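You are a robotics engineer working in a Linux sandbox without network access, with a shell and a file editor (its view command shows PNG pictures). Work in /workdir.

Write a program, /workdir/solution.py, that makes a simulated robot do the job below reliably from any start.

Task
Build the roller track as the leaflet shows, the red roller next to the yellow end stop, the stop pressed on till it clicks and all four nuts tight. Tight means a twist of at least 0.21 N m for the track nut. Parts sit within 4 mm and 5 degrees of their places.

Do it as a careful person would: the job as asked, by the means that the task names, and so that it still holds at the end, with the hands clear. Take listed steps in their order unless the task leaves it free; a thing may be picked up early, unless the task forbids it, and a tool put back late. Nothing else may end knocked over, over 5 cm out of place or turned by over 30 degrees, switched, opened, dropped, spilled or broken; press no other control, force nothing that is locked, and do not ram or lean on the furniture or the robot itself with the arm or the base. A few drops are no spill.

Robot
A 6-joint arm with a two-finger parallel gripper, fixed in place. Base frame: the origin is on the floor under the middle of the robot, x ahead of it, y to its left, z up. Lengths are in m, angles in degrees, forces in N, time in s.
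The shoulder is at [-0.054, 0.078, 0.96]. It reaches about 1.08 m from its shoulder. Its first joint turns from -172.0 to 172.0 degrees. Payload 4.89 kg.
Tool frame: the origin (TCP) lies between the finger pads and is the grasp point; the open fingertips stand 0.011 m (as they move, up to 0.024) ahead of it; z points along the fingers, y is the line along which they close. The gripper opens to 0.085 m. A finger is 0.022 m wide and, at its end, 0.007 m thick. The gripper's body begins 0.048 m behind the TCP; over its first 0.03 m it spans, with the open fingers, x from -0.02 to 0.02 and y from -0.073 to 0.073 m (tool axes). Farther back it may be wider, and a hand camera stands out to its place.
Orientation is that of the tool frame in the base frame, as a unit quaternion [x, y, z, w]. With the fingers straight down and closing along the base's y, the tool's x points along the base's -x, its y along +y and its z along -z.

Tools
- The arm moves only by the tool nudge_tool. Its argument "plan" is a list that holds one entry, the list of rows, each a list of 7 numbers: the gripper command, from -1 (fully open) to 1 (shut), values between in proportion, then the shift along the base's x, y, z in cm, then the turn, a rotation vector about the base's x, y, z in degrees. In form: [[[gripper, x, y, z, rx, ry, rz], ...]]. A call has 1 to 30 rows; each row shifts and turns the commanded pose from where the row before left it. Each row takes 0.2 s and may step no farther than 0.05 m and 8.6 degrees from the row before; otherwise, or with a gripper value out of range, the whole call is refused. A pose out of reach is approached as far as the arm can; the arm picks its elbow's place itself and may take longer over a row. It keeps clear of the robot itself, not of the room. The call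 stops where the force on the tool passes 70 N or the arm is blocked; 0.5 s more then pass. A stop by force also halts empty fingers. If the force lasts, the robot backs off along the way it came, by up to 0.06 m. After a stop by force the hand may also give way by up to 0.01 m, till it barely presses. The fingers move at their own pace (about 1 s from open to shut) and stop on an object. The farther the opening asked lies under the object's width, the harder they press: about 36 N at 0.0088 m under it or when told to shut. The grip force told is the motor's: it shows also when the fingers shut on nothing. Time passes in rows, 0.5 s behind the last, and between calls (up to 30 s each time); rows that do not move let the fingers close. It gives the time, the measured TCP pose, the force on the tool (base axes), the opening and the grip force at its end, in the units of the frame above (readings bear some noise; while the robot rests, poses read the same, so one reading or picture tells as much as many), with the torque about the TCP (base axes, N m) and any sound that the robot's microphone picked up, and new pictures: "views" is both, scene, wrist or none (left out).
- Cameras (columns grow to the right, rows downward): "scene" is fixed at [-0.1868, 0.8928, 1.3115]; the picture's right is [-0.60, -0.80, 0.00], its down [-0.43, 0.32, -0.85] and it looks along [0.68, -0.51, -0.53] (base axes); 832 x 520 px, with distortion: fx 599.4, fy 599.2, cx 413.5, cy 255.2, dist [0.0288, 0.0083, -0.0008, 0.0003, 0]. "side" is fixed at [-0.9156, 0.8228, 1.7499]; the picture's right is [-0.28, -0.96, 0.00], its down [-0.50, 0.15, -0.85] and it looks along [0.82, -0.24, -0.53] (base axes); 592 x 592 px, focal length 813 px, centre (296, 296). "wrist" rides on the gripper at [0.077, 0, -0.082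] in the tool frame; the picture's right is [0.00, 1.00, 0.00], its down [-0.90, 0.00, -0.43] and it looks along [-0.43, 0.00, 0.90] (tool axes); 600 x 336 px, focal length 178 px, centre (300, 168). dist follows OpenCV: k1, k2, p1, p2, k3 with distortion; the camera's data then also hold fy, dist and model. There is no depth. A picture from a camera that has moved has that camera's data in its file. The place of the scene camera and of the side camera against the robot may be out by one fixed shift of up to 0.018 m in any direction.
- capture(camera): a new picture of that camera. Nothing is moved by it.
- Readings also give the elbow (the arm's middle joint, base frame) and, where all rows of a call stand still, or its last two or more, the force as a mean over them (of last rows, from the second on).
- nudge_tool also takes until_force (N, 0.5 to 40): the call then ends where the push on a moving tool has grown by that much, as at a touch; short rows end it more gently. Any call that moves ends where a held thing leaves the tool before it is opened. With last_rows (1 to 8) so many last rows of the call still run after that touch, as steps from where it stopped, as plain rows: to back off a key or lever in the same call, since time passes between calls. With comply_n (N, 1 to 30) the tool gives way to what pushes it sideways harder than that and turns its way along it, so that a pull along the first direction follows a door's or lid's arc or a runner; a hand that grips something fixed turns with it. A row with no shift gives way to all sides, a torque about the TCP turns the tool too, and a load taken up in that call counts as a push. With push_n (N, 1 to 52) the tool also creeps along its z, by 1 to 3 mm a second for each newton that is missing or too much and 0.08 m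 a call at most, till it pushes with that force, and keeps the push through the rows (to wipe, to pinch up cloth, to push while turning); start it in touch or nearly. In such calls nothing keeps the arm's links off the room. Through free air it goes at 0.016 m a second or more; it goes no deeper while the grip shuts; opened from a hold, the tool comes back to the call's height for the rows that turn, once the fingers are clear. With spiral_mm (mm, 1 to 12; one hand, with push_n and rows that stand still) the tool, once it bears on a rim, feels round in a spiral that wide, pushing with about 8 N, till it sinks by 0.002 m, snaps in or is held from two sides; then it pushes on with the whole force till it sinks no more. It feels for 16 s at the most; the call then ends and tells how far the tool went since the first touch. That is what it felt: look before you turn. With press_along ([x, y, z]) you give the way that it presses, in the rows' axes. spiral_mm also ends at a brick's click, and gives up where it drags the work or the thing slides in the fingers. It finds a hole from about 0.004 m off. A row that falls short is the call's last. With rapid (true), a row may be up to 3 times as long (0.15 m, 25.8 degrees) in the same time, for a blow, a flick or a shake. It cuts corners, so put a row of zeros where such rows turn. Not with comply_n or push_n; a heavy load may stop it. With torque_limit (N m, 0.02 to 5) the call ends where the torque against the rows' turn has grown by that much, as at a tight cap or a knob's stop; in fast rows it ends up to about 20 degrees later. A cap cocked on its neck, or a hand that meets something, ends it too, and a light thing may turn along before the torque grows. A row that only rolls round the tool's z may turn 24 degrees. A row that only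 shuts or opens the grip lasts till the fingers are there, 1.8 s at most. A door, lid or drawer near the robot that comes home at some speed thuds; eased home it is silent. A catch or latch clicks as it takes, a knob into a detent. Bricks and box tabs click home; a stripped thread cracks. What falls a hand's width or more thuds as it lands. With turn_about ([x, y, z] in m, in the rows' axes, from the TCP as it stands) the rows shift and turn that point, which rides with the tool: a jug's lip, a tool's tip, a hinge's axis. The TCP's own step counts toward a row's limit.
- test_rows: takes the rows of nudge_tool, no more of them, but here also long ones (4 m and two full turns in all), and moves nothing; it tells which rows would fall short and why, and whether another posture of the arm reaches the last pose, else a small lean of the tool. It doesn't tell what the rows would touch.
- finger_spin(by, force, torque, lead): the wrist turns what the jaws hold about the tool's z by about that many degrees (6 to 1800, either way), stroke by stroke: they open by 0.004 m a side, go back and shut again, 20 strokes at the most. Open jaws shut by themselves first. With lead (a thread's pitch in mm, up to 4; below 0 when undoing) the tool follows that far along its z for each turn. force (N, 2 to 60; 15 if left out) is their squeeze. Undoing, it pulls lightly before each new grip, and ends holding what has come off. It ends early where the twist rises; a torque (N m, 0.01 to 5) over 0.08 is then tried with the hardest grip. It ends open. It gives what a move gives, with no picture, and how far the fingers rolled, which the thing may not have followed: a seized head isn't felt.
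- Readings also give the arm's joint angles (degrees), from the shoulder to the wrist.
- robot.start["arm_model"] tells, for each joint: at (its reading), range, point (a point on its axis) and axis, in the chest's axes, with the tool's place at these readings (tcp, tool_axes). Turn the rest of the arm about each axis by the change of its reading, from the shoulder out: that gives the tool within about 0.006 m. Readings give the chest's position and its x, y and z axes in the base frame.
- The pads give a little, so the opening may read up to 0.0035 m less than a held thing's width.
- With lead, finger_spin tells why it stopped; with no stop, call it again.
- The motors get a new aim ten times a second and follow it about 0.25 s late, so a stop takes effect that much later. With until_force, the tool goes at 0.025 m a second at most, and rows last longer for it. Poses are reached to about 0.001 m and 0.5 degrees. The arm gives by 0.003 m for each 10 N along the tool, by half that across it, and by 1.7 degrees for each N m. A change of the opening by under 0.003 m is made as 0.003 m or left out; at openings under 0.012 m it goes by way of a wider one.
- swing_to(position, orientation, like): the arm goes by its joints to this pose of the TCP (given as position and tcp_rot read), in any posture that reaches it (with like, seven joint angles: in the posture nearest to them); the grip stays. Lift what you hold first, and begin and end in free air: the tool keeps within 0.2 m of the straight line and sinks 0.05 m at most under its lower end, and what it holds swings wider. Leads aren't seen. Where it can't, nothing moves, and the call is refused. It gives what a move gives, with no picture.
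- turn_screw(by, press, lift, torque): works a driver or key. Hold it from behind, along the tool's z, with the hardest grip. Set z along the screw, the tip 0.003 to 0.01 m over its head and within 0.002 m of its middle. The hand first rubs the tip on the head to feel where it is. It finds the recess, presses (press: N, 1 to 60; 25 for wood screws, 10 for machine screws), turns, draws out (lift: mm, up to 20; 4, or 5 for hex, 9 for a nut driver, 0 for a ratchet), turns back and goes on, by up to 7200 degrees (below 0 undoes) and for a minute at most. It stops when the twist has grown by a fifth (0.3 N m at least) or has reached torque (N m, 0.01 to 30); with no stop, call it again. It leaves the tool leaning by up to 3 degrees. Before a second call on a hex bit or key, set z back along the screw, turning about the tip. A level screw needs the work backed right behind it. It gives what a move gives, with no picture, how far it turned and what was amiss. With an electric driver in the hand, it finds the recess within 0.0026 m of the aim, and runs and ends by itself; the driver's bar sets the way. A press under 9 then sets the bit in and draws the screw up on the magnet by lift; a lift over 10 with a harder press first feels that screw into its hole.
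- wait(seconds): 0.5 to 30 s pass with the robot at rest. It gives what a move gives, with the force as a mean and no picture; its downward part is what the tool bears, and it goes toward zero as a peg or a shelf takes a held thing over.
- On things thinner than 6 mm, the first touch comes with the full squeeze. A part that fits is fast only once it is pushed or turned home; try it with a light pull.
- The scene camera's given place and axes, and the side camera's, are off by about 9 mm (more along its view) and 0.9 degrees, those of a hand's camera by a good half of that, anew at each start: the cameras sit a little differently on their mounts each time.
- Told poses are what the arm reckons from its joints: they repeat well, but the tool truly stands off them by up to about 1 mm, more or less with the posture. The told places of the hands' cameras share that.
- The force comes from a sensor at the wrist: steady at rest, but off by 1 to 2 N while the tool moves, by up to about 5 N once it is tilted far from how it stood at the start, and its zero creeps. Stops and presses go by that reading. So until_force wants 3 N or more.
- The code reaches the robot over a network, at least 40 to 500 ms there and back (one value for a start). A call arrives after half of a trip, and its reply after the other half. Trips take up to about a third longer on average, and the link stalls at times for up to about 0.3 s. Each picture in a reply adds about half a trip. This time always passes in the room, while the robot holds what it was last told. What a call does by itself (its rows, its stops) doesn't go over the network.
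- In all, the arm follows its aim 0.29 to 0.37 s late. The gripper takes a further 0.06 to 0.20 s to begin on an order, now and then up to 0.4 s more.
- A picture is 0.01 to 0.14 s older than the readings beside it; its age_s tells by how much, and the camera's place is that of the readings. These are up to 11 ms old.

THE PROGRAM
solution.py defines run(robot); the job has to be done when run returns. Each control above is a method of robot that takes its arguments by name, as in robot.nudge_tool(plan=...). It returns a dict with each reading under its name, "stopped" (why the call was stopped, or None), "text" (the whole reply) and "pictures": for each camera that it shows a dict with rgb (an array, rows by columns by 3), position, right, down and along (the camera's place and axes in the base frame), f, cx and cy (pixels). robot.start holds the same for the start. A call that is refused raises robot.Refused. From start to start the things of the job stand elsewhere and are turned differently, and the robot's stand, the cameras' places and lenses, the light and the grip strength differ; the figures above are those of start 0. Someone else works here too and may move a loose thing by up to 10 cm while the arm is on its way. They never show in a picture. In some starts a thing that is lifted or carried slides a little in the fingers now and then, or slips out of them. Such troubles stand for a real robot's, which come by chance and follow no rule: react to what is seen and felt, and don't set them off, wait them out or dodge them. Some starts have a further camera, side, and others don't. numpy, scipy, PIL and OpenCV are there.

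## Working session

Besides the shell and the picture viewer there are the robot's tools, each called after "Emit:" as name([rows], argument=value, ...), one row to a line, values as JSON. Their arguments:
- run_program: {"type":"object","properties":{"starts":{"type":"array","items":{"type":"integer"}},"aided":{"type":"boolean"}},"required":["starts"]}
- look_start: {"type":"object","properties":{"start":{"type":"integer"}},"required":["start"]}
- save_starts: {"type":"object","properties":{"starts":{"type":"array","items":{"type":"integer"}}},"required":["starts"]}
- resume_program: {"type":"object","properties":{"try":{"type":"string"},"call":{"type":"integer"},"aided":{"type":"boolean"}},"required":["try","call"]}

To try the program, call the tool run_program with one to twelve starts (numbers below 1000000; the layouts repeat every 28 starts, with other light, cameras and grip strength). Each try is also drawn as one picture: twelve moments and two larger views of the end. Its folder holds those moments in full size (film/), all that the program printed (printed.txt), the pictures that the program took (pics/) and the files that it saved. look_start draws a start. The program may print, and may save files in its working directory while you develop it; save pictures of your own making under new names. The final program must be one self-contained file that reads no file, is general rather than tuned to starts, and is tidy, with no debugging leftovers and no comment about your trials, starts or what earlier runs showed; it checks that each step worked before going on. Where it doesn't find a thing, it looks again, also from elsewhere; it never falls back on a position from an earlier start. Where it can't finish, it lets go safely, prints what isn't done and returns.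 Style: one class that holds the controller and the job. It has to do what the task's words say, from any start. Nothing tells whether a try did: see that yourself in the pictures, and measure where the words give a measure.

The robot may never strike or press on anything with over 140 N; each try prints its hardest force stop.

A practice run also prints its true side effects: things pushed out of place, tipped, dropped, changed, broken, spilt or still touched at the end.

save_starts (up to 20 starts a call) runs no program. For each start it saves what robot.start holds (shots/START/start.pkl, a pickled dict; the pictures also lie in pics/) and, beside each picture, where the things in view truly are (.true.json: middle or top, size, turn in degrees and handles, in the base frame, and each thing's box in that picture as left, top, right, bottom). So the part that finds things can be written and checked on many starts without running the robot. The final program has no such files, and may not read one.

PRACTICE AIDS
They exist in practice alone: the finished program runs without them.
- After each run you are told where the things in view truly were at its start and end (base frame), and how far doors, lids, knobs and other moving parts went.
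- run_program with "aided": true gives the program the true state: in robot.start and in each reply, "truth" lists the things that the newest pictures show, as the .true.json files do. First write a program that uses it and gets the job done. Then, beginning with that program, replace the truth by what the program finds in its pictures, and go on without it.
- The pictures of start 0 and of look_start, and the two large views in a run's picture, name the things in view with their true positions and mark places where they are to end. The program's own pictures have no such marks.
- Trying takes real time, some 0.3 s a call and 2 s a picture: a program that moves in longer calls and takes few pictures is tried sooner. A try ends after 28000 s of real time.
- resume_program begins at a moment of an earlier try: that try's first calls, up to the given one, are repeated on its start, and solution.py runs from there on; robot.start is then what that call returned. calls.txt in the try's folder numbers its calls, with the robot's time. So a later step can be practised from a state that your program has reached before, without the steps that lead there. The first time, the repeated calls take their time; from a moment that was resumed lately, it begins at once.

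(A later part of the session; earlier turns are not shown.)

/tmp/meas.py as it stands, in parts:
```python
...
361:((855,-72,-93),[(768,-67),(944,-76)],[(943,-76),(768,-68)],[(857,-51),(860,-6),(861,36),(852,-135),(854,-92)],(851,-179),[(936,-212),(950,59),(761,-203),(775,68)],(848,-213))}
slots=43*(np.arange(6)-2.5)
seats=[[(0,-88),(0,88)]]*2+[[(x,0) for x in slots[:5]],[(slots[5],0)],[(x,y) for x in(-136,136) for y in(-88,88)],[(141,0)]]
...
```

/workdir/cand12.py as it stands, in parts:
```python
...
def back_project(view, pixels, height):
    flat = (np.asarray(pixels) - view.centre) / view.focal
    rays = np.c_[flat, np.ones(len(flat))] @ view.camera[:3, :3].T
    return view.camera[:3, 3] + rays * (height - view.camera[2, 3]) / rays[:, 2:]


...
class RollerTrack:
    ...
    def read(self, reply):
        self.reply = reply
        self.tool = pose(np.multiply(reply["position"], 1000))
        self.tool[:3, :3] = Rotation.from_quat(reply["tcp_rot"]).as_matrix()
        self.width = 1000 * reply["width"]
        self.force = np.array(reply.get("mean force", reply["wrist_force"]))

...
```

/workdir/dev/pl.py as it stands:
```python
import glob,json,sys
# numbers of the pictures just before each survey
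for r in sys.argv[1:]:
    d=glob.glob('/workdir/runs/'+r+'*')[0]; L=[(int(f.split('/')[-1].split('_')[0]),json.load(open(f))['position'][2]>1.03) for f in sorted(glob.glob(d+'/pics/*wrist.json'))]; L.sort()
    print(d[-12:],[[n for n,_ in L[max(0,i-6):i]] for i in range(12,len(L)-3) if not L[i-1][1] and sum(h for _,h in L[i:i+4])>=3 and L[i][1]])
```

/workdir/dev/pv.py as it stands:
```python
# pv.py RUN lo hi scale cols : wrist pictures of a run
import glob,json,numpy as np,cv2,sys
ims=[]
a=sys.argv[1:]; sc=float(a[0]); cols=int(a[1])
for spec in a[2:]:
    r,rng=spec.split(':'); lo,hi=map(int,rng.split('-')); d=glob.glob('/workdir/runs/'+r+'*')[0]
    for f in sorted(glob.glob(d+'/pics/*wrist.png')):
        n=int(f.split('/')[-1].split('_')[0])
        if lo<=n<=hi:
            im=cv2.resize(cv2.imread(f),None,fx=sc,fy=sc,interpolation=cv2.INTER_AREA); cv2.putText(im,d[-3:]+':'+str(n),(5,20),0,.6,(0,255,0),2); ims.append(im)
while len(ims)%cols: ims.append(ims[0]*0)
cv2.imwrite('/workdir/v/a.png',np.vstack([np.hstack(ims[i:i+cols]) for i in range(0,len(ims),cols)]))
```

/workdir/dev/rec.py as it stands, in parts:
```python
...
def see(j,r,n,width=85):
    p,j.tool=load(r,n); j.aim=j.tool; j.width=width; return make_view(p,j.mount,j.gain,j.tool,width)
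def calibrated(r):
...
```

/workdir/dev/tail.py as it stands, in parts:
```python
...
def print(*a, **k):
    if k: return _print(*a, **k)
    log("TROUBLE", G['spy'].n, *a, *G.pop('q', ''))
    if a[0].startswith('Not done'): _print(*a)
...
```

Emit:
run_program(starts=[347,357,358,359,360,362,363,364,365,366,367,368])

```text
start 347: the program ran to its end; ended at 1590 s after 608 calls; force stops 0; side effects: none; picture: runs/055_start347/film.png
truly, at the start (base frame, m): track bed middle [0.901, -0.15, 0.769], turned -93.0 degrees; side rail middle [0.891, -0.366, 0.755], turned -4.0 degrees; keeper bar middle [0.951, -0.503, 0.755], turned -18.0 degrees; side rail middle [0.871, -0.417, 0.755], turned 1.0 degrees; keeper bar middle [0.934, -0.556, 0.755], turned -18.0 degrees; track roller middle [0.913, 0.174, 0.76], turned -90.0 degrees; track roller middle [0.913, 0.131, 0.76], turned -90.0 degrees; track roller middle [0.913, 0.088, 0.76], turned -90.0 degrees; track roller middle [0.913, 0.303, 0.76], turned -90.0 degrees; track roller middle [0.913, 0.26, 0.76], turned -90.0 degrees; brake roller middle [0.913, 0.217, 0.76], turned -90.0 degrees; track nut middle [0.729, -0.051, 0.748], turned -75.0 degrees; track nut middle [0.687, 0.062, 0.748], turned 42.0 degrees; track nut middle [0.743, 0.002, 0.748], turned -46.0 degrees; track nut middle [0.719, -0.142, 0.748], turned -118.0 degrees; end stop middle [0.701, -0.261, 0.749], turned -25.0 degrees
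truly, at the end (base frame, m): track bed middle [0.835, -0.146, 0.769], turned -93.0 degrees; side rail middle [0.746, -0.141, 0.763], turned -93.0 degrees; keeper bar middle [0.922, -0.15, 0.781], turned -93.0 degrees; side rail middle [0.922, -0.149, 0.763], turned -93.0 degrees; keeper bar middle [0.746, -0.141, 0.781], turned -93.0 degrees; track roller middle [0.836, -0.124, 0.772], turned -93.0 degrees; track roller middle [0.839, -0.08, 0.772], turned -93.0 degrees; track roller middle [0.84, -0.037, 0.772], turned -93.0 degrees; track roller middle [0.832, -0.209, 0.772], turned -93.0 degrees; track roller middle [0.833, -0.166, 0.772], turned -93.0 degrees; brake roller middle [0.829, -0.252, 0.772], turned -93.0 degrees; track nut middle [0.74, -0.277, 0.792], turned -141.0 degrees; track nut middle [0.753, -0.005, 0.792], turned -147.0 degrees; track nut middle [0.916, -0.286, 0.792], turned 140.0 degrees; track nut middle [0.929, -0.014, 0.792], turned 1.0 degrees; end stop middle [0.828, -0.286, 0.779], turned -92.0 degrees
Fitting a rail: the rail slipped out of the fingers.
Fitting a stop: the stop is not where it was seen.

start 357: the program ran to its end; ended at 1170 s after 525 calls; force stops 0; side effects: none; picture: runs/055_start357/film.png
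truly, at the start (base frame, m): track bed middle [0.899, -0.136, 0.769], turned -86.0 degrees; side rail middle [0.85, -0.363, 0.755], turned 1.0 degrees; keeper bar middle [0.864, -0.488, 0.755], turned -11.0 degrees; side rail middle [0.87, -0.411, 0.755], turned -3.0 degrees; keeper bar middle [0.854, -0.543, 0.755], turned -11.0 degrees; track roller middle [0.954, 0.182, 0.76], turned -83.0 degrees; track roller middle [0.96, 0.14, 0.76], turned -83.0 degrees; track roller middle [0.965, 0.097, 0.76], turned -83.0 degrees; track roller middle [0.938, 0.31, 0.76], turned -83.0 degrees; track roller middle [0.943, 0.268, 0.76], turned -83.0 degrees; brake roller middle [0.949, 0.225, 0.76], turned -83.0 degrees; track nut middle [0.784, 0.098, 0.748], turned 15.0 degrees; track nut middle [0.713, 0.08, 0.748], turned -100.0 degrees; track nut middle [0.717, -0.034, 0.748], turned -62.0 degrees; track nut middle [0.687, -0.173, 0.748], turned -165.0 degrees; end stop middle [0.685, -0.282, 0.749], turned 107.0 degrees
truly, at the end (base frame, m): track bed middle [0.825, -0.141, 0.769], turned -86.0 degrees; side rail middle [0.736, -0.146, 0.763], turned -86.0 degrees; keeper bar middle [0.912, -0.134, 0.781], turned -86.0 degrees; side rail middle [0.913, -0.134, 0.763], turned -86.0 degrees; keeper bar middle [0.737, -0.147, 0.781], turned -86.0 degrees; track roller middle [0.823, -0.118, 0.772], turned -86.0 degrees; track roller middle [0.819, -0.075, 0.772], turned -86.0 degrees; track roller middle [0.817, -0.033, 0.772], turned -86.0 degrees; track roller middle [0.829, -0.204, 0.772], turned -86.0 degrees; track roller middle [0.826, -0.161, 0.772], turned -86.0 degrees; brake roller middle [0.832, -0.247, 0.772], turned -86.0 degrees; track nut middle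 [0.746, -0.282, 0.792], turned -42.0 degrees; track nut middle [0.903, 0.001, 0.792], turned -155.0 degrees; track nut middle [0.922, -0.27, 0.792], turned 136.0 degrees; track nut middle [0.727, -0.011, 0.792], turned 32.0 degrees; end stop middle [0.835, -0.281, 0.779], turned 94.0 degrees

start 358: the program ran to its end; ended at 1273 s after 519 calls; force stops 0; side effects: none; picture: runs/055_start358/film.png
truly, at the start (base frame, m): track bed middle [0.635, 0.569, 0.769], turned -46.0 degrees; side rail middle [0.706, 0.369, 0.755], turned 43.0 degrees; keeper bar middle [0.875, 0.365, 0.755], turned 48.0 degrees; side rail middle [0.785, 0.353, 0.755], turned 45.0 degrees; keeper bar middle [0.916, 0.328, 0.755], turned 48.0 degrees; track roller middle [0.338, 0.77, 0.76], turned -45.0 degrees; track roller middle [0.369, 0.74, 0.76], turned -45.0 degrees; track roller middle [0.399, 0.709, 0.76], turned -45.0 degrees; track roller middle [0.248, 0.862, 0.76], turned -45.0 degrees; track roller middle [0.278, 0.831, 0.76], turned -45.0 degrees; brake roller middle [0.308, 0.801, 0.76], turned -45.0 degrees; track nut middle [0.329, 0.567, 0.748], turned 170.0 degrees; track nut middle [0.388, 0.521, 0.748], turned -177.0 degrees; track nut middle [0.513, 0.481, 0.748], turned -37.0 degrees; track nut middle [0.453, 0.438, 0.748], turned -91.0 degrees; end stop middle [0.583, 0.376, 0.749], turned -136.0 degrees
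truly, at the end (base frame, m): track bed middle [0.63, 0.563, 0.769], turned -46.0 degrees; side rail middle [0.565, 0.502, 0.763], turned -46.0 degrees; keeper bar middle [0.693, 0.625, 0.781], turned -46.0 degrees; side rail middle [0.693, 0.625, 0.763], turned -46.0 degrees; keeper bar middle [0.566, 0.503, 0.781], turned -46.0 degrees; track roller middle [0.615, 0.578, 0.772], turned -46.0 degrees; track roller middle [0.585, 0.61, 0.772], turned -46.0 degrees; track roller middle [0.555, 0.641, 0.772], turned -46.0 degrees; track roller middle [0.673, 0.517, 0.772], turned -46.0 degrees; track roller middle [0.644, 0.549, 0.772], turned -46.0 degrees; brake roller middle [0.703, 0.486, 0.772], turned -46.0 degrees; track nut middle [0.787, 0.526, 0.792], turned -13.0 degrees; track nut middle [0.599, 0.722, 0.792], turned -59.0 degrees; track nut middle [0.472, 0.601, 0.792], turned 159.0 degrees; track nut middle [0.66, 0.404, 0.792], turned -147.0 degrees; end stop middle [0.727, 0.462, 0.779], turned -46.0 degrees
Fitting a nut: the fingers did not shut on the nut.

start 359: the program ran to its end; ended at 1144 s after 512 calls; force stops 0; side effects: none; picture: runs/055_start359/film.png
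truly, at the start (base frame, m): track bed middle [0.653, 0.569, 0.769], turned -44.0 degrees; side rail middle [0.749, 0.4, 0.755], turned 44.0 degrees; keeper bar middle [0.847, 0.27, 0.755], turned 52.0 degrees; side rail middle [0.857, 0.42, 0.755], turned 48.0 degrees; keeper bar middle [0.891, 0.235, 0.755], turned 52.0 degrees; track roller middle [0.399, 0.828, 0.76], turned -60.0 degrees; track roller middle [0.42, 0.791, 0.76], turned -60.0 degrees; track roller middle [0.442, 0.754, 0.76], turned -60.0 degrees; track roller middle [0.334, 0.94, 0.76], turned -60.0 degrees; track roller middle [0.356, 0.903, 0.76], turned -60.0 degrees; brake roller middle [0.377, 0.866, 0.76], turned -60.0 degrees; track nut middle [0.352, 0.612, 0.748], turned 153.0 degrees; track nut middle [0.424, 0.534, 0.748], turned -92.0 degrees; track nut middle [0.475, 0.499, 0.748], turned 150.0 degrees; track nut middle [0.484, 0.438, 0.748], turned -129.0 degrees; end stop middle [0.609, 0.374, 0.749], turned 42.0 degrees
truly, at the end (base frame, m): track bed middle [0.638, 0.553, 0.769], turned -44.0 degrees; side rail middle [0.577, 0.489, 0.763], turned -44.0 degrees; keeper bar middle [0.698, 0.617, 0.781], turned -44.0 degrees; side rail middle [0.699, 0.617, 0.763], turned -44.0 degrees; keeper bar middle [0.577, 0.491, 0.781], turned -44.0 degrees; track roller middle [0.623, 0.568, 0.772], turned -44.0 degrees; track roller middle [0.592, 0.599, 0.772], turned -44.0 degrees; track roller middle [0.561, 0.628, 0.772], turned -44.0 degrees; track roller middle [0.685, 0.509, 0.772], turned -44.0 degrees; track roller middle [0.653, 0.538, 0.772], turned -44.0 degrees; brake roller middle [0.716, 0.479, 0.772], turned -44.0 degrees; track nut middle [0.797, 0.522, 0.792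], turned -3.0 degrees; track nut middle [0.601, 0.711, 0.792], turned -136.0 degrees; track nut middle [0.479, 0.584, 0.792], turned -7.0 degrees; track nut middle [0.675, 0.396, 0.792], turned 160.0 degrees; end stop middle [0.74, 0.455, 0.779], turned 136.0 degrees

start 360: the program ran to its end; ended at 1179 s after 504 calls; force stops 0; side effects: none; picture: runs/055_start360/film.png
truly, at the start (base frame, m): track bed middle [0.612, 0.532, 0.769], turned -45.0 degrees; side rail middle [0.74, 0.391, 0.755], turned 44.0 degrees; keeper bar middle [0.867, 0.282, 0.755], turned 36.0 degrees; side rail middle [0.739, 0.301, 0.755], turned 43.0 degrees; keeper bar middle [0.9, 0.236, 0.755], turned 36.0 degrees; track roller middle [0.315, 0.733, 0.76], turned -30.0 degrees; track roller middle [0.353, 0.711, 0.76], turned -30.0 degrees; track roller middle [0.39, 0.689, 0.76], turned -30.0 degrees; track roller middle [0.204, 0.798, 0.76], turned -30.0 degrees; track roller middle [0.241, 0.776, 0.76], turned -30.0 degrees; brake roller middle [0.278, 0.754, 0.76], turned -30.0 degrees; track nut middle [0.462, 0.476, 0.748], turned -38.0 degrees; track nut middle [0.418, 0.521, 0.748], turned -33.0 degrees; track nut middle [0.514, 0.433, 0.748], turned 37.0 degrees; track nut middle [0.428, 0.425, 0.748], turned 54.0 degrees; end stop middle [0.556, 0.287, 0.749], turned 89.0 degrees
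truly, at the end (base frame, m): track bed middle [0.612, 0.532, 0.769], turned -45.0 degrees; side rail middle [0.549, 0.47, 0.763], turned -45.0 degrees; keeper bar middle [0.673, 0.594, 0.781], turned -45.0 degrees; side rail middle [0.674, 0.595, 0.763], turned -45.0 degrees; keeper bar middle [0.549, 0.47, 0.781], turned -45.0 degrees; track roller middle [0.597, 0.548, 0.772], turned -45.0 degrees; track roller middle [0.565, 0.578, 0.772], turned -45.0 degrees; track roller middle [0.535, 0.608, 0.772], turned -45.0 degrees; track roller middle [0.657, 0.487, 0.772], turned -45.0 degrees; track roller middle [0.627, 0.517, 0.772], turned -45.0 degrees; brake roller middle [0.687, 0.456, 0.772], turned -45.0 degrees; track nut middle [0.577, 0.69, 0.792], turned 87.0 degrees; track nut middle [0.646, 0.374, 0.792], turned 132.0 degrees; track nut middle [0.453, 0.565, 0.792], turned -138.0 degrees; track nut middle [0.77, 0.498, 0.792], turned 65.0 degrees; end stop middle [0.712, 0.432, 0.779], turned 135.0 degrees

start 362: the program ran to its end; ended at 1186 s after 519 calls; force stops 0; side effects: none; picture: runs/055_start362/film.png
truly, at the start (base frame, m): track bed middle [0.575, -0.476, 0.769], turned -134.0 degrees; side rail middle [0.387, -0.603, 0.755], turned -45.0 degrees; keeper bar middle [0.287, -0.706, 0.755], turned -42.0 degrees; side rail middle [0.462, -0.769, 0.755], turned -48.0 degrees; keeper bar middle [0.249, -0.748, 0.755], turned -42.0 degrees; track roller middle [0.809, -0.266, 0.76], turned -146.0 degrees; track roller middle [0.773, -0.29, 0.76], turned -146.0 degrees; track roller middle [0.738, -0.313, 0.76], turned -146.0 degrees; track roller middle [0.916, -0.194, 0.76], turned -146.0 degrees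; track roller middle [0.881, -0.218, 0.76], turned -146.0 degrees; brake roller middle [0.845, -0.242, 0.76], turned -146.0 degrees; track nut middle [0.605, -0.233, 0.748], turned 174.0 degrees; track nut middle [0.51, -0.29, 0.748], turned -127.0 degrees; track nut middle [0.376, -0.364, 0.748], turned 66.0 degrees; track nut middle [0.326, -0.42, 0.748], turned -1.0 degrees; end stop middle [0.383, -0.473, 0.749], turned -39.0 degrees
truly, at the end (base frame, m): track bed middle [0.575, -0.476, 0.769], turned -134.0 degrees; side rail middle [0.512, -0.415, 0.763], turned -134.0 degrees; keeper bar middle [0.638, -0.536, 0.781], turned -134.0 degrees; side rail middle [0.638, -0.537, 0.763], turned -134.0 degrees; keeper bar middle [0.512, -0.415, 0.781], turned -134.0 degrees; track roller middle [0.59, -0.46, 0.772], turned -134.0 degrees; track roller middle [0.621, -0.429, 0.772], turned -134.0 degrees; track roller middle [0.65, -0.398, 0.772], turned -134.0 degrees; track roller middle [0.53, -0.521, 0.772], turned -134.0 degrees; track roller middle [0.561, -0.491, 0.772], turned -134.0 degrees; brake roller middle [0.501, -0.553, 0.772], turned -134.0 degrees; track nut middle [0.606, -0.317, 0.792], turned -172.0 degrees; track nut middle [0.733, -0.439, 0.792], turned -175.0 degrees; track nut middle [0.543, -0.635, 0.792], turned 62.0 degrees; track nut middle [0.417, -0.512, 0.792], turned -52.0 degrees; end stop middle [0.477, -0.577, 0.779], turned 46.0 degrees
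Fitting a nut: the fingers did not shut on the nut.
Fitting a stop: the gripper can't get at the stop.

start 363: the program ran to its end; ended at 1180 s after 538 calls; force stops 0; side effects: none; picture: runs/055_start363/film.png
truly, at the start (base frame, m): track bed middle [0.922, -0.085, 0.769], turned -87.0 degrees; side rail middle [0.891, -0.29, 0.755], turned 3.0 degrees; keeper bar middle [0.947, -0.386, 0.755], turned 7.0 degrees; side rail middle [0.846, -0.594, 0.755], turned 8.0 degrees; keeper bar middle [0.954, -0.441, 0.755], turned 7.0 degrees; track roller middle [0.81, 0.229, 0.76], turned -65.0 degrees; track roller middle [0.828, 0.19, 0.76], turned -65.0 degrees; track roller middle [0.846, 0.152, 0.76], turned -65.0 degrees; track roller middle [0.755, 0.346, 0.76], turned -65.0 degrees; track roller middle [0.773, 0.307, 0.76], turned -65.0 degrees; brake roller middle [0.791, 0.268, 0.76], turned -65.0 degrees; track nut middle [0.681, 0.058, 0.748], turned 21.0 degrees; track nut middle [0.738, 0.012, 0.748], turned -34.0 degrees; track nut middle [0.753, -0.061, 0.748], turned -32.0 degrees; track nut middle [0.682, -0.085, 0.748], turned 100.0 degrees; end stop middle [0.724, -0.186, 0.749], turned -89.0 degrees
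truly, at the end (base frame, m): track bed middle [0.841, -0.089, 0.769], turned -88.0 degrees; side rail middle [0.752, -0.092, 0.763], turned -88.0 degrees; keeper bar middle [0.928, -0.086, 0.781], turned -88.0 degrees; side rail middle [0.928, -0.084, 0.763], turned -88.0 degrees; keeper bar middle [0.753, -0.092, 0.781], turned -88.0 degrees; track roller middle [0.84, -0.067, 0.772], turned -88.0 degrees; track roller middle [0.838, -0.023, 0.772], turned -88.0 degrees; track roller middle [0.836, 0.02, 0.772], turned -88.0 degrees; track roller middle [0.843, -0.152, 0.772], turned -88.0 degrees; track roller middle [0.842, -0.109, 0.772], turned -88.0 degrees; brake roller middle [0.845, -0.195, 0.772], turned -88.0 degrees; track nut middle [0.747, 0.044, 0.792], turned -146.0 degrees; track nut middle [0.934, -0.221, 0.792], turned -23.0 degrees; track nut middle [0.758, -0.228, 0.792], turned -66.0 degrees; track nut middle [0.923, 0.051, 0.792], turned -142.0 degrees; end stop middle [0.847, -0.23, 0.779], turned -88.0 degrees
Fitting a rail: the nut slipped out of the fingers.

start 364: the program ran to its end; ended at 1280 s after 486 calls; force stops 0; side effects: none; picture: runs/055_start364/film.png
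truly, at the start (base frame, m): track bed middle [0.651, 0.454, 0.769], turned -44.0 degrees; side rail middle [0.785, 0.285, 0.755], turned 49.0 degrees; keeper bar middle [0.857, 0.122, 0.755], turned 49.0 degrees; side rail middle [0.753, 0.184, 0.755], turned 45.0 degrees; keeper bar middle [0.899, 0.085, 0.755], turned 49.0 degrees; track roller middle [0.351, 0.632, 0.76], turned -53.0 degrees; track roller middle [0.377, 0.598, 0.76], turned -53.0 degrees; track roller middle [0.404, 0.564, 0.76], turned -53.0 degrees; track roller middle [0.273, 0.734, 0.76], turned -53.0 degrees; track roller middle [0.299, 0.7, 0.76], turned -53.0 degrees; brake roller middle [0.325, 0.666, 0.76], turned -53.0 degrees; track nut middle [0.442, 0.422, 0.748], turned -175.0 degrees; track nut middle [0.413, 0.367, 0.748], turned 21.0 degrees; track nut middle [0.507, 0.302, 0.748], turned -45.0 degrees; track nut middle [0.496, 0.401, 0.748], turned -24.0 degrees; end stop middle [0.594, 0.234, 0.749], turned 152.0 degrees
truly, at the end (base frame, m): track bed middle [0.651, 0.454, 0.769], turned -44.0 degrees; side rail middle [0.59, 0.391, 0.763], turned -44.0 degrees; keeper bar middle [0.711, 0.518, 0.781], turned -44.0 degrees; side rail middle [0.711, 0.518, 0.763], turned -44.0 degrees; keeper bar middle [0.59, 0.39, 0.781], turned -43.0 degrees; track roller middle [0.636, 0.47, 0.772], turned -44.0 degrees; track roller middle [0.603, 0.499, 0.772], turned -44.0 degrees; track roller middle [0.573, 0.528, 0.772], turned -44.0 degrees; track roller middle [0.697, 0.411, 0.772], turned -44.0 degrees; track roller middle [0.666, 0.44, 0.772], turned -44.0 degrees; brake roller middle [0.728, 0.38, 0.772], turned -44.0 degrees; track nut middle [0.613, 0.612, 0.792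], turned -51.0 degrees; track nut middle [0.81, 0.424, 0.792], turned 37.0 degrees; track nut middle [0.689, 0.297, 0.792], turned -114.0 degrees; track nut middle [0.492, 0.484, 0.792], turned 166.0 degrees; end stop middle [0.753, 0.357, 0.779], turned -44.0 degrees

start 365: the program ran to its end; ended at 1260 s after 546 calls; force stops 0; side effects: none; picture: runs/055_start365/film.png
truly, at the start (base frame, m): track bed middle [0.728, 0.504, 0.769], turned -42.0 degrees; side rail middle [0.812, 0.297, 0.755], turned 48.0 degrees; keeper bar middle [0.997, 0.28, 0.755], turned 45.0 degrees; side rail middle [0.898, 0.311, 0.755], turned 45.0 degrees; keeper bar middle [1.037, 0.241, 0.755], turned 45.0 degrees; track roller middle [0.45, 0.734, 0.76], turned -17.0 degrees; track roller middle [0.491, 0.721, 0.76], turned -17.0 degrees; track roller middle [0.532, 0.708, 0.76], turned -17.0 degrees; track roller middle [0.327, 0.772, 0.76], turned -17.0 degrees; track roller middle [0.368, 0.76, 0.76], turned -17.0 degrees; brake roller middle [0.409, 0.747, 0.76], turned -17.0 degrees; track nut middle [0.482, 0.469, 0.748], turned -27.0 degrees; track nut middle [0.389, 0.476, 0.748], turned -28.0 degrees; track nut middle [0.55, 0.433, 0.748], turned -29.0 degrees; track nut middle [0.633, 0.377, 0.748], turned 120.0 degrees; end stop middle [0.687, 0.295, 0.749], turned -87.0 degrees
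truly, at the end (base frame, m): track bed middle [0.688, 0.468, 0.769], turned -42.0 degrees; side rail middle [0.628, 0.403, 0.763], turned -42.0 degrees; keeper bar middle [0.747, 0.533, 0.781], turned -42.0 degrees; side rail middle [0.747, 0.534, 0.763], turned -42.0 degrees; keeper bar middle [0.629, 0.404, 0.781], turned -42.0 degrees; track roller middle [0.671, 0.484, 0.772], turned -42.0 degrees; track roller middle [0.639, 0.513, 0.772], turned -42.0 degrees; track roller middle [0.607, 0.541, 0.772], turned -42.0 degrees; track roller middle [0.735, 0.426, 0.772], turned -42.0 degrees; track roller middle [0.702, 0.455, 0.772], turned -42.0 degrees; brake roller middle [0.767, 0.397, 0.772], turned -42.0 degrees; track nut middle [0.528, 0.495, 0.792], turned 146.0 degrees; track nut middle [0.848, 0.442, 0.792], turned 175.0 degrees; track nut middle [0.729, 0.312, 0.792], turned 92.0 degrees; track nut middle [0.646, 0.625, 0.792], turned -106.0 degrees; end stop middle [0.792, 0.374, 0.779], turned -42.0 degrees

start 366: the program ran to its end; ended at 1200 s after 518 calls; force stops 0; side effects: none; picture: runs/055_start366/film.png
truly, at the start (base frame, m): track bed middle [0.665, 0.551, 0.769], turned -37.0 degrees; side rail middle [0.799, 0.366, 0.755], turned 52.0 degrees; keeper bar middle [0.956, 0.288, 0.755], turned 69.0 degrees; side rail middle [0.841, 0.313, 0.755], turned 46.0 degrees; keeper bar middle [1.008, 0.267, 0.755], turned 69.0 degrees; track roller middle [0.41, 0.778, 0.76], turned -25.0 degrees; track roller middle [0.449, 0.76, 0.76], turned -25.0 degrees; track roller middle [0.488, 0.742, 0.76], turned -25.0 degrees; track roller middle [0.293, 0.833, 0.76], turned -25.0 degrees; track roller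 middle [0.332, 0.814, 0.76], turned -25.0 degrees; brake roller middle [0.371, 0.796, 0.76], turned -25.0 degrees; track nut middle [0.453, 0.546, 0.748], turned -44.0 degrees; track nut middle [0.384, 0.511, 0.748], turned 156.0 degrees; track nut middle [0.499, 0.468, 0.748], turned -84.0 degrees; track nut middle [0.439, 0.437, 0.748], turned 82.0 degrees; end stop middle [0.581, 0.299, 0.749], turned 86.0 degrees
truly, at the end (base frame, m): track bed middle [0.639, 0.52, 0.769], turned -36.0 degrees; side rail middle [0.587, 0.448, 0.763], turned -36.0 degrees; keeper bar middle [0.691, 0.591, 0.781], turned -36.0 degrees; side rail middle [0.691, 0.591, 0.763], turned -36.0 degrees; keeper bar middle [0.588, 0.449, 0.781], turned -36.0 degrees; track roller middle [0.622, 0.533, 0.772], turned -36.0 degrees; track roller middle [0.587, 0.559, 0.772], turned -36.0 degrees; track roller middle [0.552, 0.584, 0.772], turned -36.0 degrees; track roller middle [0.691, 0.482, 0.772], turned -36.0 degrees; track roller middle [0.656, 0.508, 0.772], turned -36.0 degrees; brake roller middle [0.726, 0.457, 0.772], turned -36.0 degrees; track nut middle [0.581, 0.671, 0.792], turned -102.0 degrees; track nut middle [0.478, 0.528, 0.792], turned -21.0 degrees; track nut middle [0.801, 0.511, 0.792], turned -84.0 degrees; track nut middle [0.698, 0.369, 0.792], turned 41.0 degrees; end stop middle [0.753, 0.437, 0.779], turned 144.0 degrees

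start 367: the program ran to its end; ended at 1172 s after 490 calls; force stops 0; side effects: none; picture: runs/055_start367/film.png
truly, at the start (base frame, m): track bed middle [0.701, 0.423, 0.769], turned -44.0 degrees; side rail middle [0.81, 0.243, 0.755], turned 39.0 degrees; keeper bar middle [0.919, 0.145, 0.755], turned 27.0 degrees; side rail middle [0.847, 0.191, 0.755], turned 46.0 degrees; keeper bar middle [0.944, 0.095, 0.755], turned 27.0 degrees; track roller middle [0.471, 0.642, 0.76], turned -36.0 degrees; track roller middle [0.506, 0.616, 0.76], turned -36.0 degrees; track roller middle [0.54, 0.591, 0.76], turned -36.0 degrees; track roller middle [0.367, 0.719, 0.76], turned -36.0 degrees; track roller middle [0.402, 0.693, 0.76], turned -36.0 degrees; brake roller middle [0.437, 0.668, 0.76], turned -36.0 degrees; track nut middle [0.47, 0.428, 0.748], turned -90.0 degrees; track nut middle [0.442, 0.367, 0.748], turned -19.0 degrees; track nut middle [0.604, 0.325, 0.748], turned 146.0 degrees; track nut middle [0.518, 0.352, 0.748], turned -120.0 degrees; end stop middle [0.587, 0.212, 0.749], turned 35.0 degrees
truly, at the end (base frame, m): track bed middle [0.701, 0.423, 0.769], turned -44.0 degrees; side rail middle [0.639, 0.36, 0.763], turned -44.0 degrees; keeper bar middle [0.761, 0.486, 0.781], turned -44.0 degrees; side rail middle [0.762, 0.486, 0.763], turned -44.0 degrees; keeper bar middle [0.64, 0.36, 0.781], turned -44.0 degrees; track roller middle [0.685, 0.437, 0.772], turned -44.0 degrees; track roller middle [0.654, 0.468, 0.772], turned -44.0 degrees; track roller middle [0.623, 0.498, 0.772], turned -44.0 degrees; track roller middle [0.746, 0.378, 0.772], turned -44.0 degrees; track roller middle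 [0.716, 0.408, 0.772], turned -44.0 degrees; brake roller middle [0.778, 0.349, 0.772], turned -44.0 degrees; track nut middle [0.664, 0.581, 0.792], turned 34.0 degrees; track nut middle [0.86, 0.392, 0.792], turned -10.0 degrees; track nut middle [0.542, 0.454, 0.792], turned -25.0 degrees; track nut middle [0.737, 0.265, 0.792], turned 170.0 degrees; end stop middle [0.802, 0.325, 0.779], turned 136.0 degrees

start 368: the program ran to its end; ended at 1585 s after 668 calls; force stops 0; side effects: none; picture: runs/055_start368/film.png
truly, at the start (base frame, m): track bed middle [0.944, -0.029, 0.769], turned 98.0 degrees; side rail middle [0.919, -0.297, 0.755], turned 6.0 degrees; keeper bar middle [0.898, -0.375, 0.755], turned 0.0 degrees; side rail middle [0.849, -0.504, 0.755], turned -4.0 degrees; keeper bar middle [0.898, -0.431, 0.755], turned 0.0 degrees; track roller middle [0.804, 0.287, 0.76], turned -73.0 degrees; track roller middle [0.816, 0.246, 0.76], turned -73.0 degrees; track roller middle [0.828, 0.204, 0.76], turned -73.0 degrees; track roller middle [0.766, 0.41, 0.76], turned -73.0 degrees; track roller middle [0.779, 0.369, 0.76], turned -73.0 degrees; brake roller middle [0.791, 0.328, 0.76], turned -73.0 degrees; track nut middle [0.678, 0.092, 0.748], turned -68.0 degrees; track nut middle [0.777, 0.076, 0.748], turned 110.0 degrees; track nut middle [0.779, 0.0, 0.748], turned -177.0 degrees; track nut middle [0.775, -0.052, 0.748], turned 161.0 degrees; end stop middle [0.708, -0.141, 0.749], turned 120.0 degrees
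truly, at the end (base frame, m): track bed middle [0.839, -0.043, 0.769], turned 98.0 degrees; side rail middle [0.751, -0.056, 0.763], turned -82.0 degrees; keeper bar middle [0.926, -0.032, 0.781], turned -82.0 degrees; side rail middle [0.926, -0.032, 0.763], turned -82.0 degrees; keeper bar middle [0.752, -0.056, 0.781], turned -82.0 degrees; track roller middle [0.842, -0.065, 0.772], turned -82.0 degrees; track roller middle [0.848, -0.107, 0.772], turned -82.0 degrees; track roller middle [0.853, -0.15, 0.772], turned -82.0 degrees; track roller middle [0.83, 0.021, 0.772], turned -82.0 degrees; track roller middle [0.836, -0.023, 0.772], turned -82.0 degrees; brake roller middle [0.824, 0.063, 0.772], turned -82.0 degrees; track nut middle [0.945, -0.166, 0.792], turned -64.0 degrees; track nut middle [0.907, 0.103, 0.792], turned 75.0 degrees; track nut middle [0.733, 0.079, 0.792], turned -146.0 degrees; track nut middle [0.77, -0.19, 0.792], turned 127.0 degrees; end stop middle [0.819, 0.096, 0.779], turned 98.0 degrees
Fitting a bar: the bar slipped out of the fingers.
Fitting a stop: something is in the way to the stop.
```

```bash
cd /workdir && md5sum solution.py cand12.py && python - <<'EOF'
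src=open('/tmp/meas.py').read(); tail=src[src.index('slots=43'):]
import numpy as np
R={
347:((835,-146,-93),[(746,-141),(922,-149)],[(922,-150),(746,-141)],[(836,-124),(839,-80),(840,-37),(832,-209),(833,-166)],(829,-252),[(740,-277),(753,-5),(916,-286),(929,-14)],(828,-286)),
357:((825,-141,-86),[(736,-146),(913,-134)],[(912,-134),(737,-147)],[(823,-118),(819,-75),(817,-33),(829,-204),(826,-161)],(832,-247),[(746,-282),(903,1),(922,-270),(727,-11)],(835,-281)),
358:((630,563,-46),[(565,502),(693,625)],[(693,625),(566,503)],[(615,578),(585,610),(555,641),(673,517),(644,549)],(703,486),[(787,526),(599,722),(472,601),(660,404)],(727,462)),
359:((638,553,-44),[(577,489),(699,617)],[(698,617),(577,491)],[(623,568),(592,599),(561,628),(685,509),(653,538)],(716,479),[(797,522),(601,711),(479,584),(675,396)],(740,455)),
360:((612,532,-45),[(549,470),(674,595)],[(673,594),(549,470)],[(597,548),(565,578),(535,608),(657,487),(627,517)],(687,456),[(577,690),(646,374),(453,565),(770,498)],(712,432)),
362:((575,-476,-134),[(512,-415),(638,-537)],[(638,-536),(512,-415)],[(590,-460),(621,-429),(650,-398),(530,-521),(561,-491)],(501,-553),[(606,-317),(733,-439),(543,-635),(417,-512)],(477,-577)),
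363:((841,-89,-88),[(752,-92),(928,-84)],[(928,-86),(753,-92)],[(840,-67),(838,-23),(836,20),(843,-152),(842,-109)],(845,-195),[(747,44),(934,-221),(758,-228),(923,51)],(847,-230)),
364:((651,454,-44),[(590,391),(711,518)],[(711,518),(590,390)],[(636,470),(603,499),(573,528),(697,411),(666,440)],(728,380),[(613,612),(810,424),(689,297),(492,484)],(753,357)),
365:((688,468,-42),[(628,403),(747,534)],[(747,533),(629,404)],[(671,484),(639,513),(607,541),(735,426),(702,455)],(767,397),[(528,495),(848,442),(729,312),(646,625)],(792,374)),
366:((639,520,-36),[(587,448),(691,591)],[(691,591),(588,449)],[(622,533),(587,559),(552,584),(691,482),(656,508)],(726,457),[(581,671),(478,528),(801,511),(698,369)],(753,437)),
367:((701,423,-44),[(639,360),(762,486)],[(761,486),(640,360)],[(685,437),(654,468),(623,498),(746,378),(716,408)],(778,349),[(664,581),(860,392),(542,454),(737,265)],(802,325)),
368:((839,-43,98),[(751,-56),(926,-32)],[(926,-32),(752,-56)],[(842,-65),(848,-107),(853,-150),(830,21),(836,-23)],(824,63),[(945,-166),(907,103),(733,79),(770,-190)],(819,96))}
exec(tail)
EOF
python dev/pl.py 055_start358 055_start362 055_start368 | cut -c1-300; grep -nE 'open\(|import |pickle|truth|start [0-9]|TODO|debug' solution.py; grep -c '^class ' solution.py; grep -n 'print(' solution.py
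```

```text
cfe01c85354d25ee5316bb143ffa9307  solution.py
cfe01c85354d25ee5316bb143ffa9307  cand12.py
347 [1.8, 1.2, 1.8, 1.4, 1.4, 0.9]
357 [1.7, 1.2, 2.2, 1.3, 1.1, 0.7]
358 [1.7, 1.3, 1.8, 1.7, 1.3, 1.0]
359 [0.7, 1.3, 1.3, 1.0, 0.8, 0.6]
360 [0.8, 1.2, 1.4, 1.0, 1.1, 0.4]
362 [0.3, 1.2, 1.4, 0.8, 0.8, 0.4]
363 [2.1, 0.9, 2.0, 1.5, 1.6, 1.1]
364 [1.3, 1.3, 1.8, 0.8, 1.5, 1.1]
365 [1.2, 1.4, 2.4, 1.3, 1.4, 0.9]
366 [0.9, 0.8, 1.1, 0.2, 1.1, 0.1]
367 [0.9, 1.2, 1.4, 0.8, 0.7, 0.4]
368 [1.3, 1.3, 1.3, 0.5, 0.9, 0.7]
055_start358 [[301, 314, 322, 323, 359, 362], [426, 427, 463, 467, 474, 475]]
055_start362 [[360, 361, 397, 404, 405, 440], [448, 449, 450, 452, 459, 460]]
055_start368 [[374, 375, 380, 385, 387, 400], [557, 558, 594, 595, 602, 603], [637, 638, 639, 640, 643, 644]]
7:from contextlib import suppress
8:from itertools import product
9:from types import SimpleNamespace
11:import cv2
12:import numpy as np
13:from numpy.linalg import inv, norm
14:from scipy.optimize import least_squares
15:from scipy.spatial import KDTree
16:from scipy.spatial.transform import Rotation
1
1808:                print(f"Fitting a {kind}: {trouble}.")
1833:            print(f"Not done, as {trouble}. Still to be fitted:",
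```

```bash
cd /workdir && python dev/pv.py 0.6 3 055_start358:359-372 055_start362:440-450 055_start368:637-644 && python - <<'EOF'
import cv2,numpy as np,glob
a=cv2.imread('v/a.png'); a=cv2.resize(a,None,fx=.85,fy=.85,interpolation=cv2.INTER_AREA); cv2.imwrite('v/a.png',a); print(a.shape)
EOF
```

```text
(1202, 918, 3)
```

View /workdir/v/a.png

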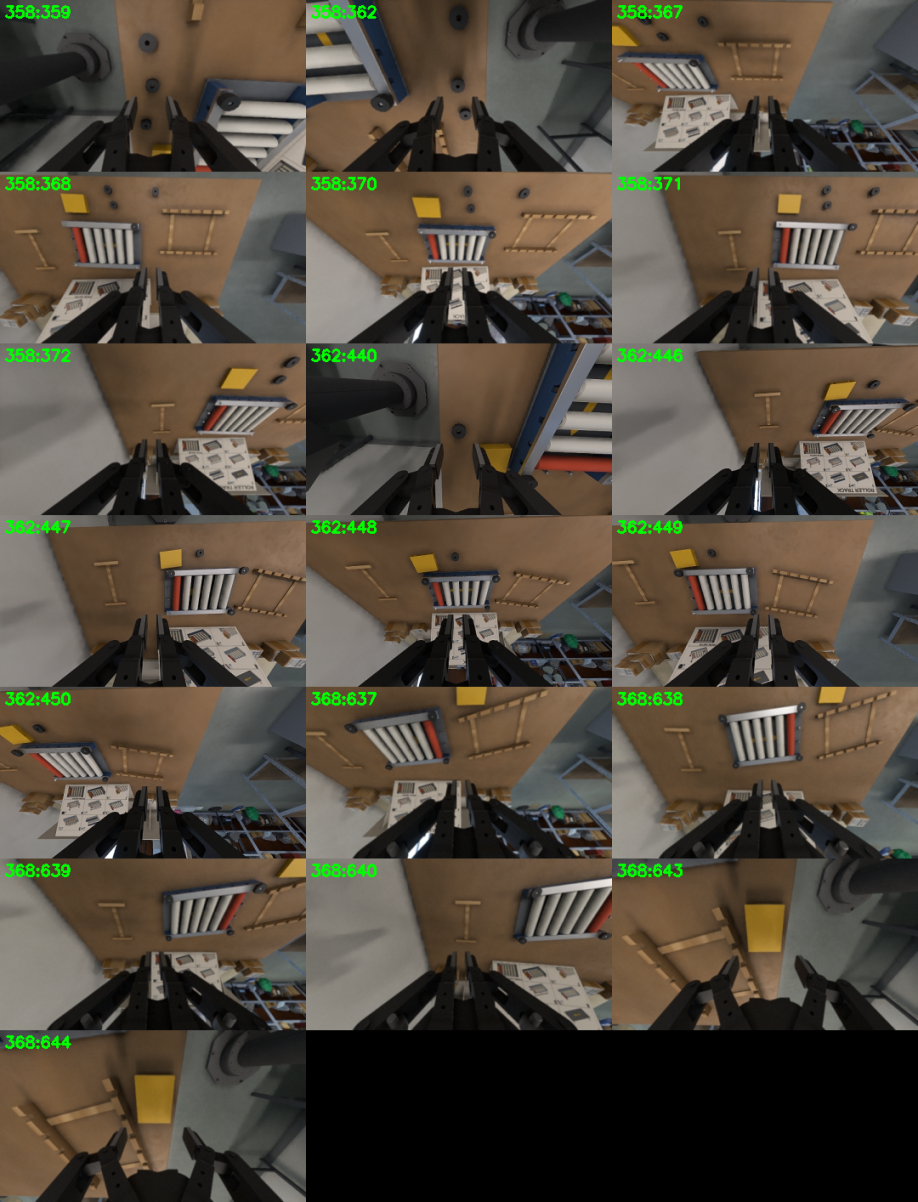

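```bash
cd /workdir && cat > dev/miss.py <<'EOF'
exec(open('/workdir/dev/rec.py').read())
def blobs(j,r,n,w):
    v=see(j,r,n,w); dark=((v.smooth.max(2)<75)&(v.smooth[...,0]<v.smooth[...,2]+8)&~v.hidden).astype(np.uint8); c,l,s,m=cv2.connectedComponentsWithStats(dark); out=[]
    for k in range(1,c):
        if 40<s[k,4]<1500 and .5<s[k,2]/s[k,3]<2:
            p=back_project(v,m[k][None],j.bed[2,3]+12)[0]
            if norm(p-j.bed[:3,3])<330: out.append(tuple(p[:2].round().astype(int).tolist()))
    return out
for r,ns in (('055_start358',((362,40),(370,12))),('055_start362',((440,40),(447,12)))):
    j=calibrated(r)
    for n,w in ns: print(r[-3:],n,blobs(j,r,n,w),'tcp',j.tool[:2,3].round())
EOF
python dev/miss.py
```

```text
358 362 [(563, 520), (454, 437), (582, 574), (613, 604), (390, 520), (488, 652), (590, 720)] tcp [388. 521.]
358 370 [(453, 438), (477, 484)] tcp [496. 441.]
362 440 [(569, -373), (589, -424), (536, -407), (585, -490), (501, -444), (376, -364), (425, -584)] tcp [ 375. -364.]
362 447 [(627, -299), (767, -429)] tcp [ 397. -595.]
```

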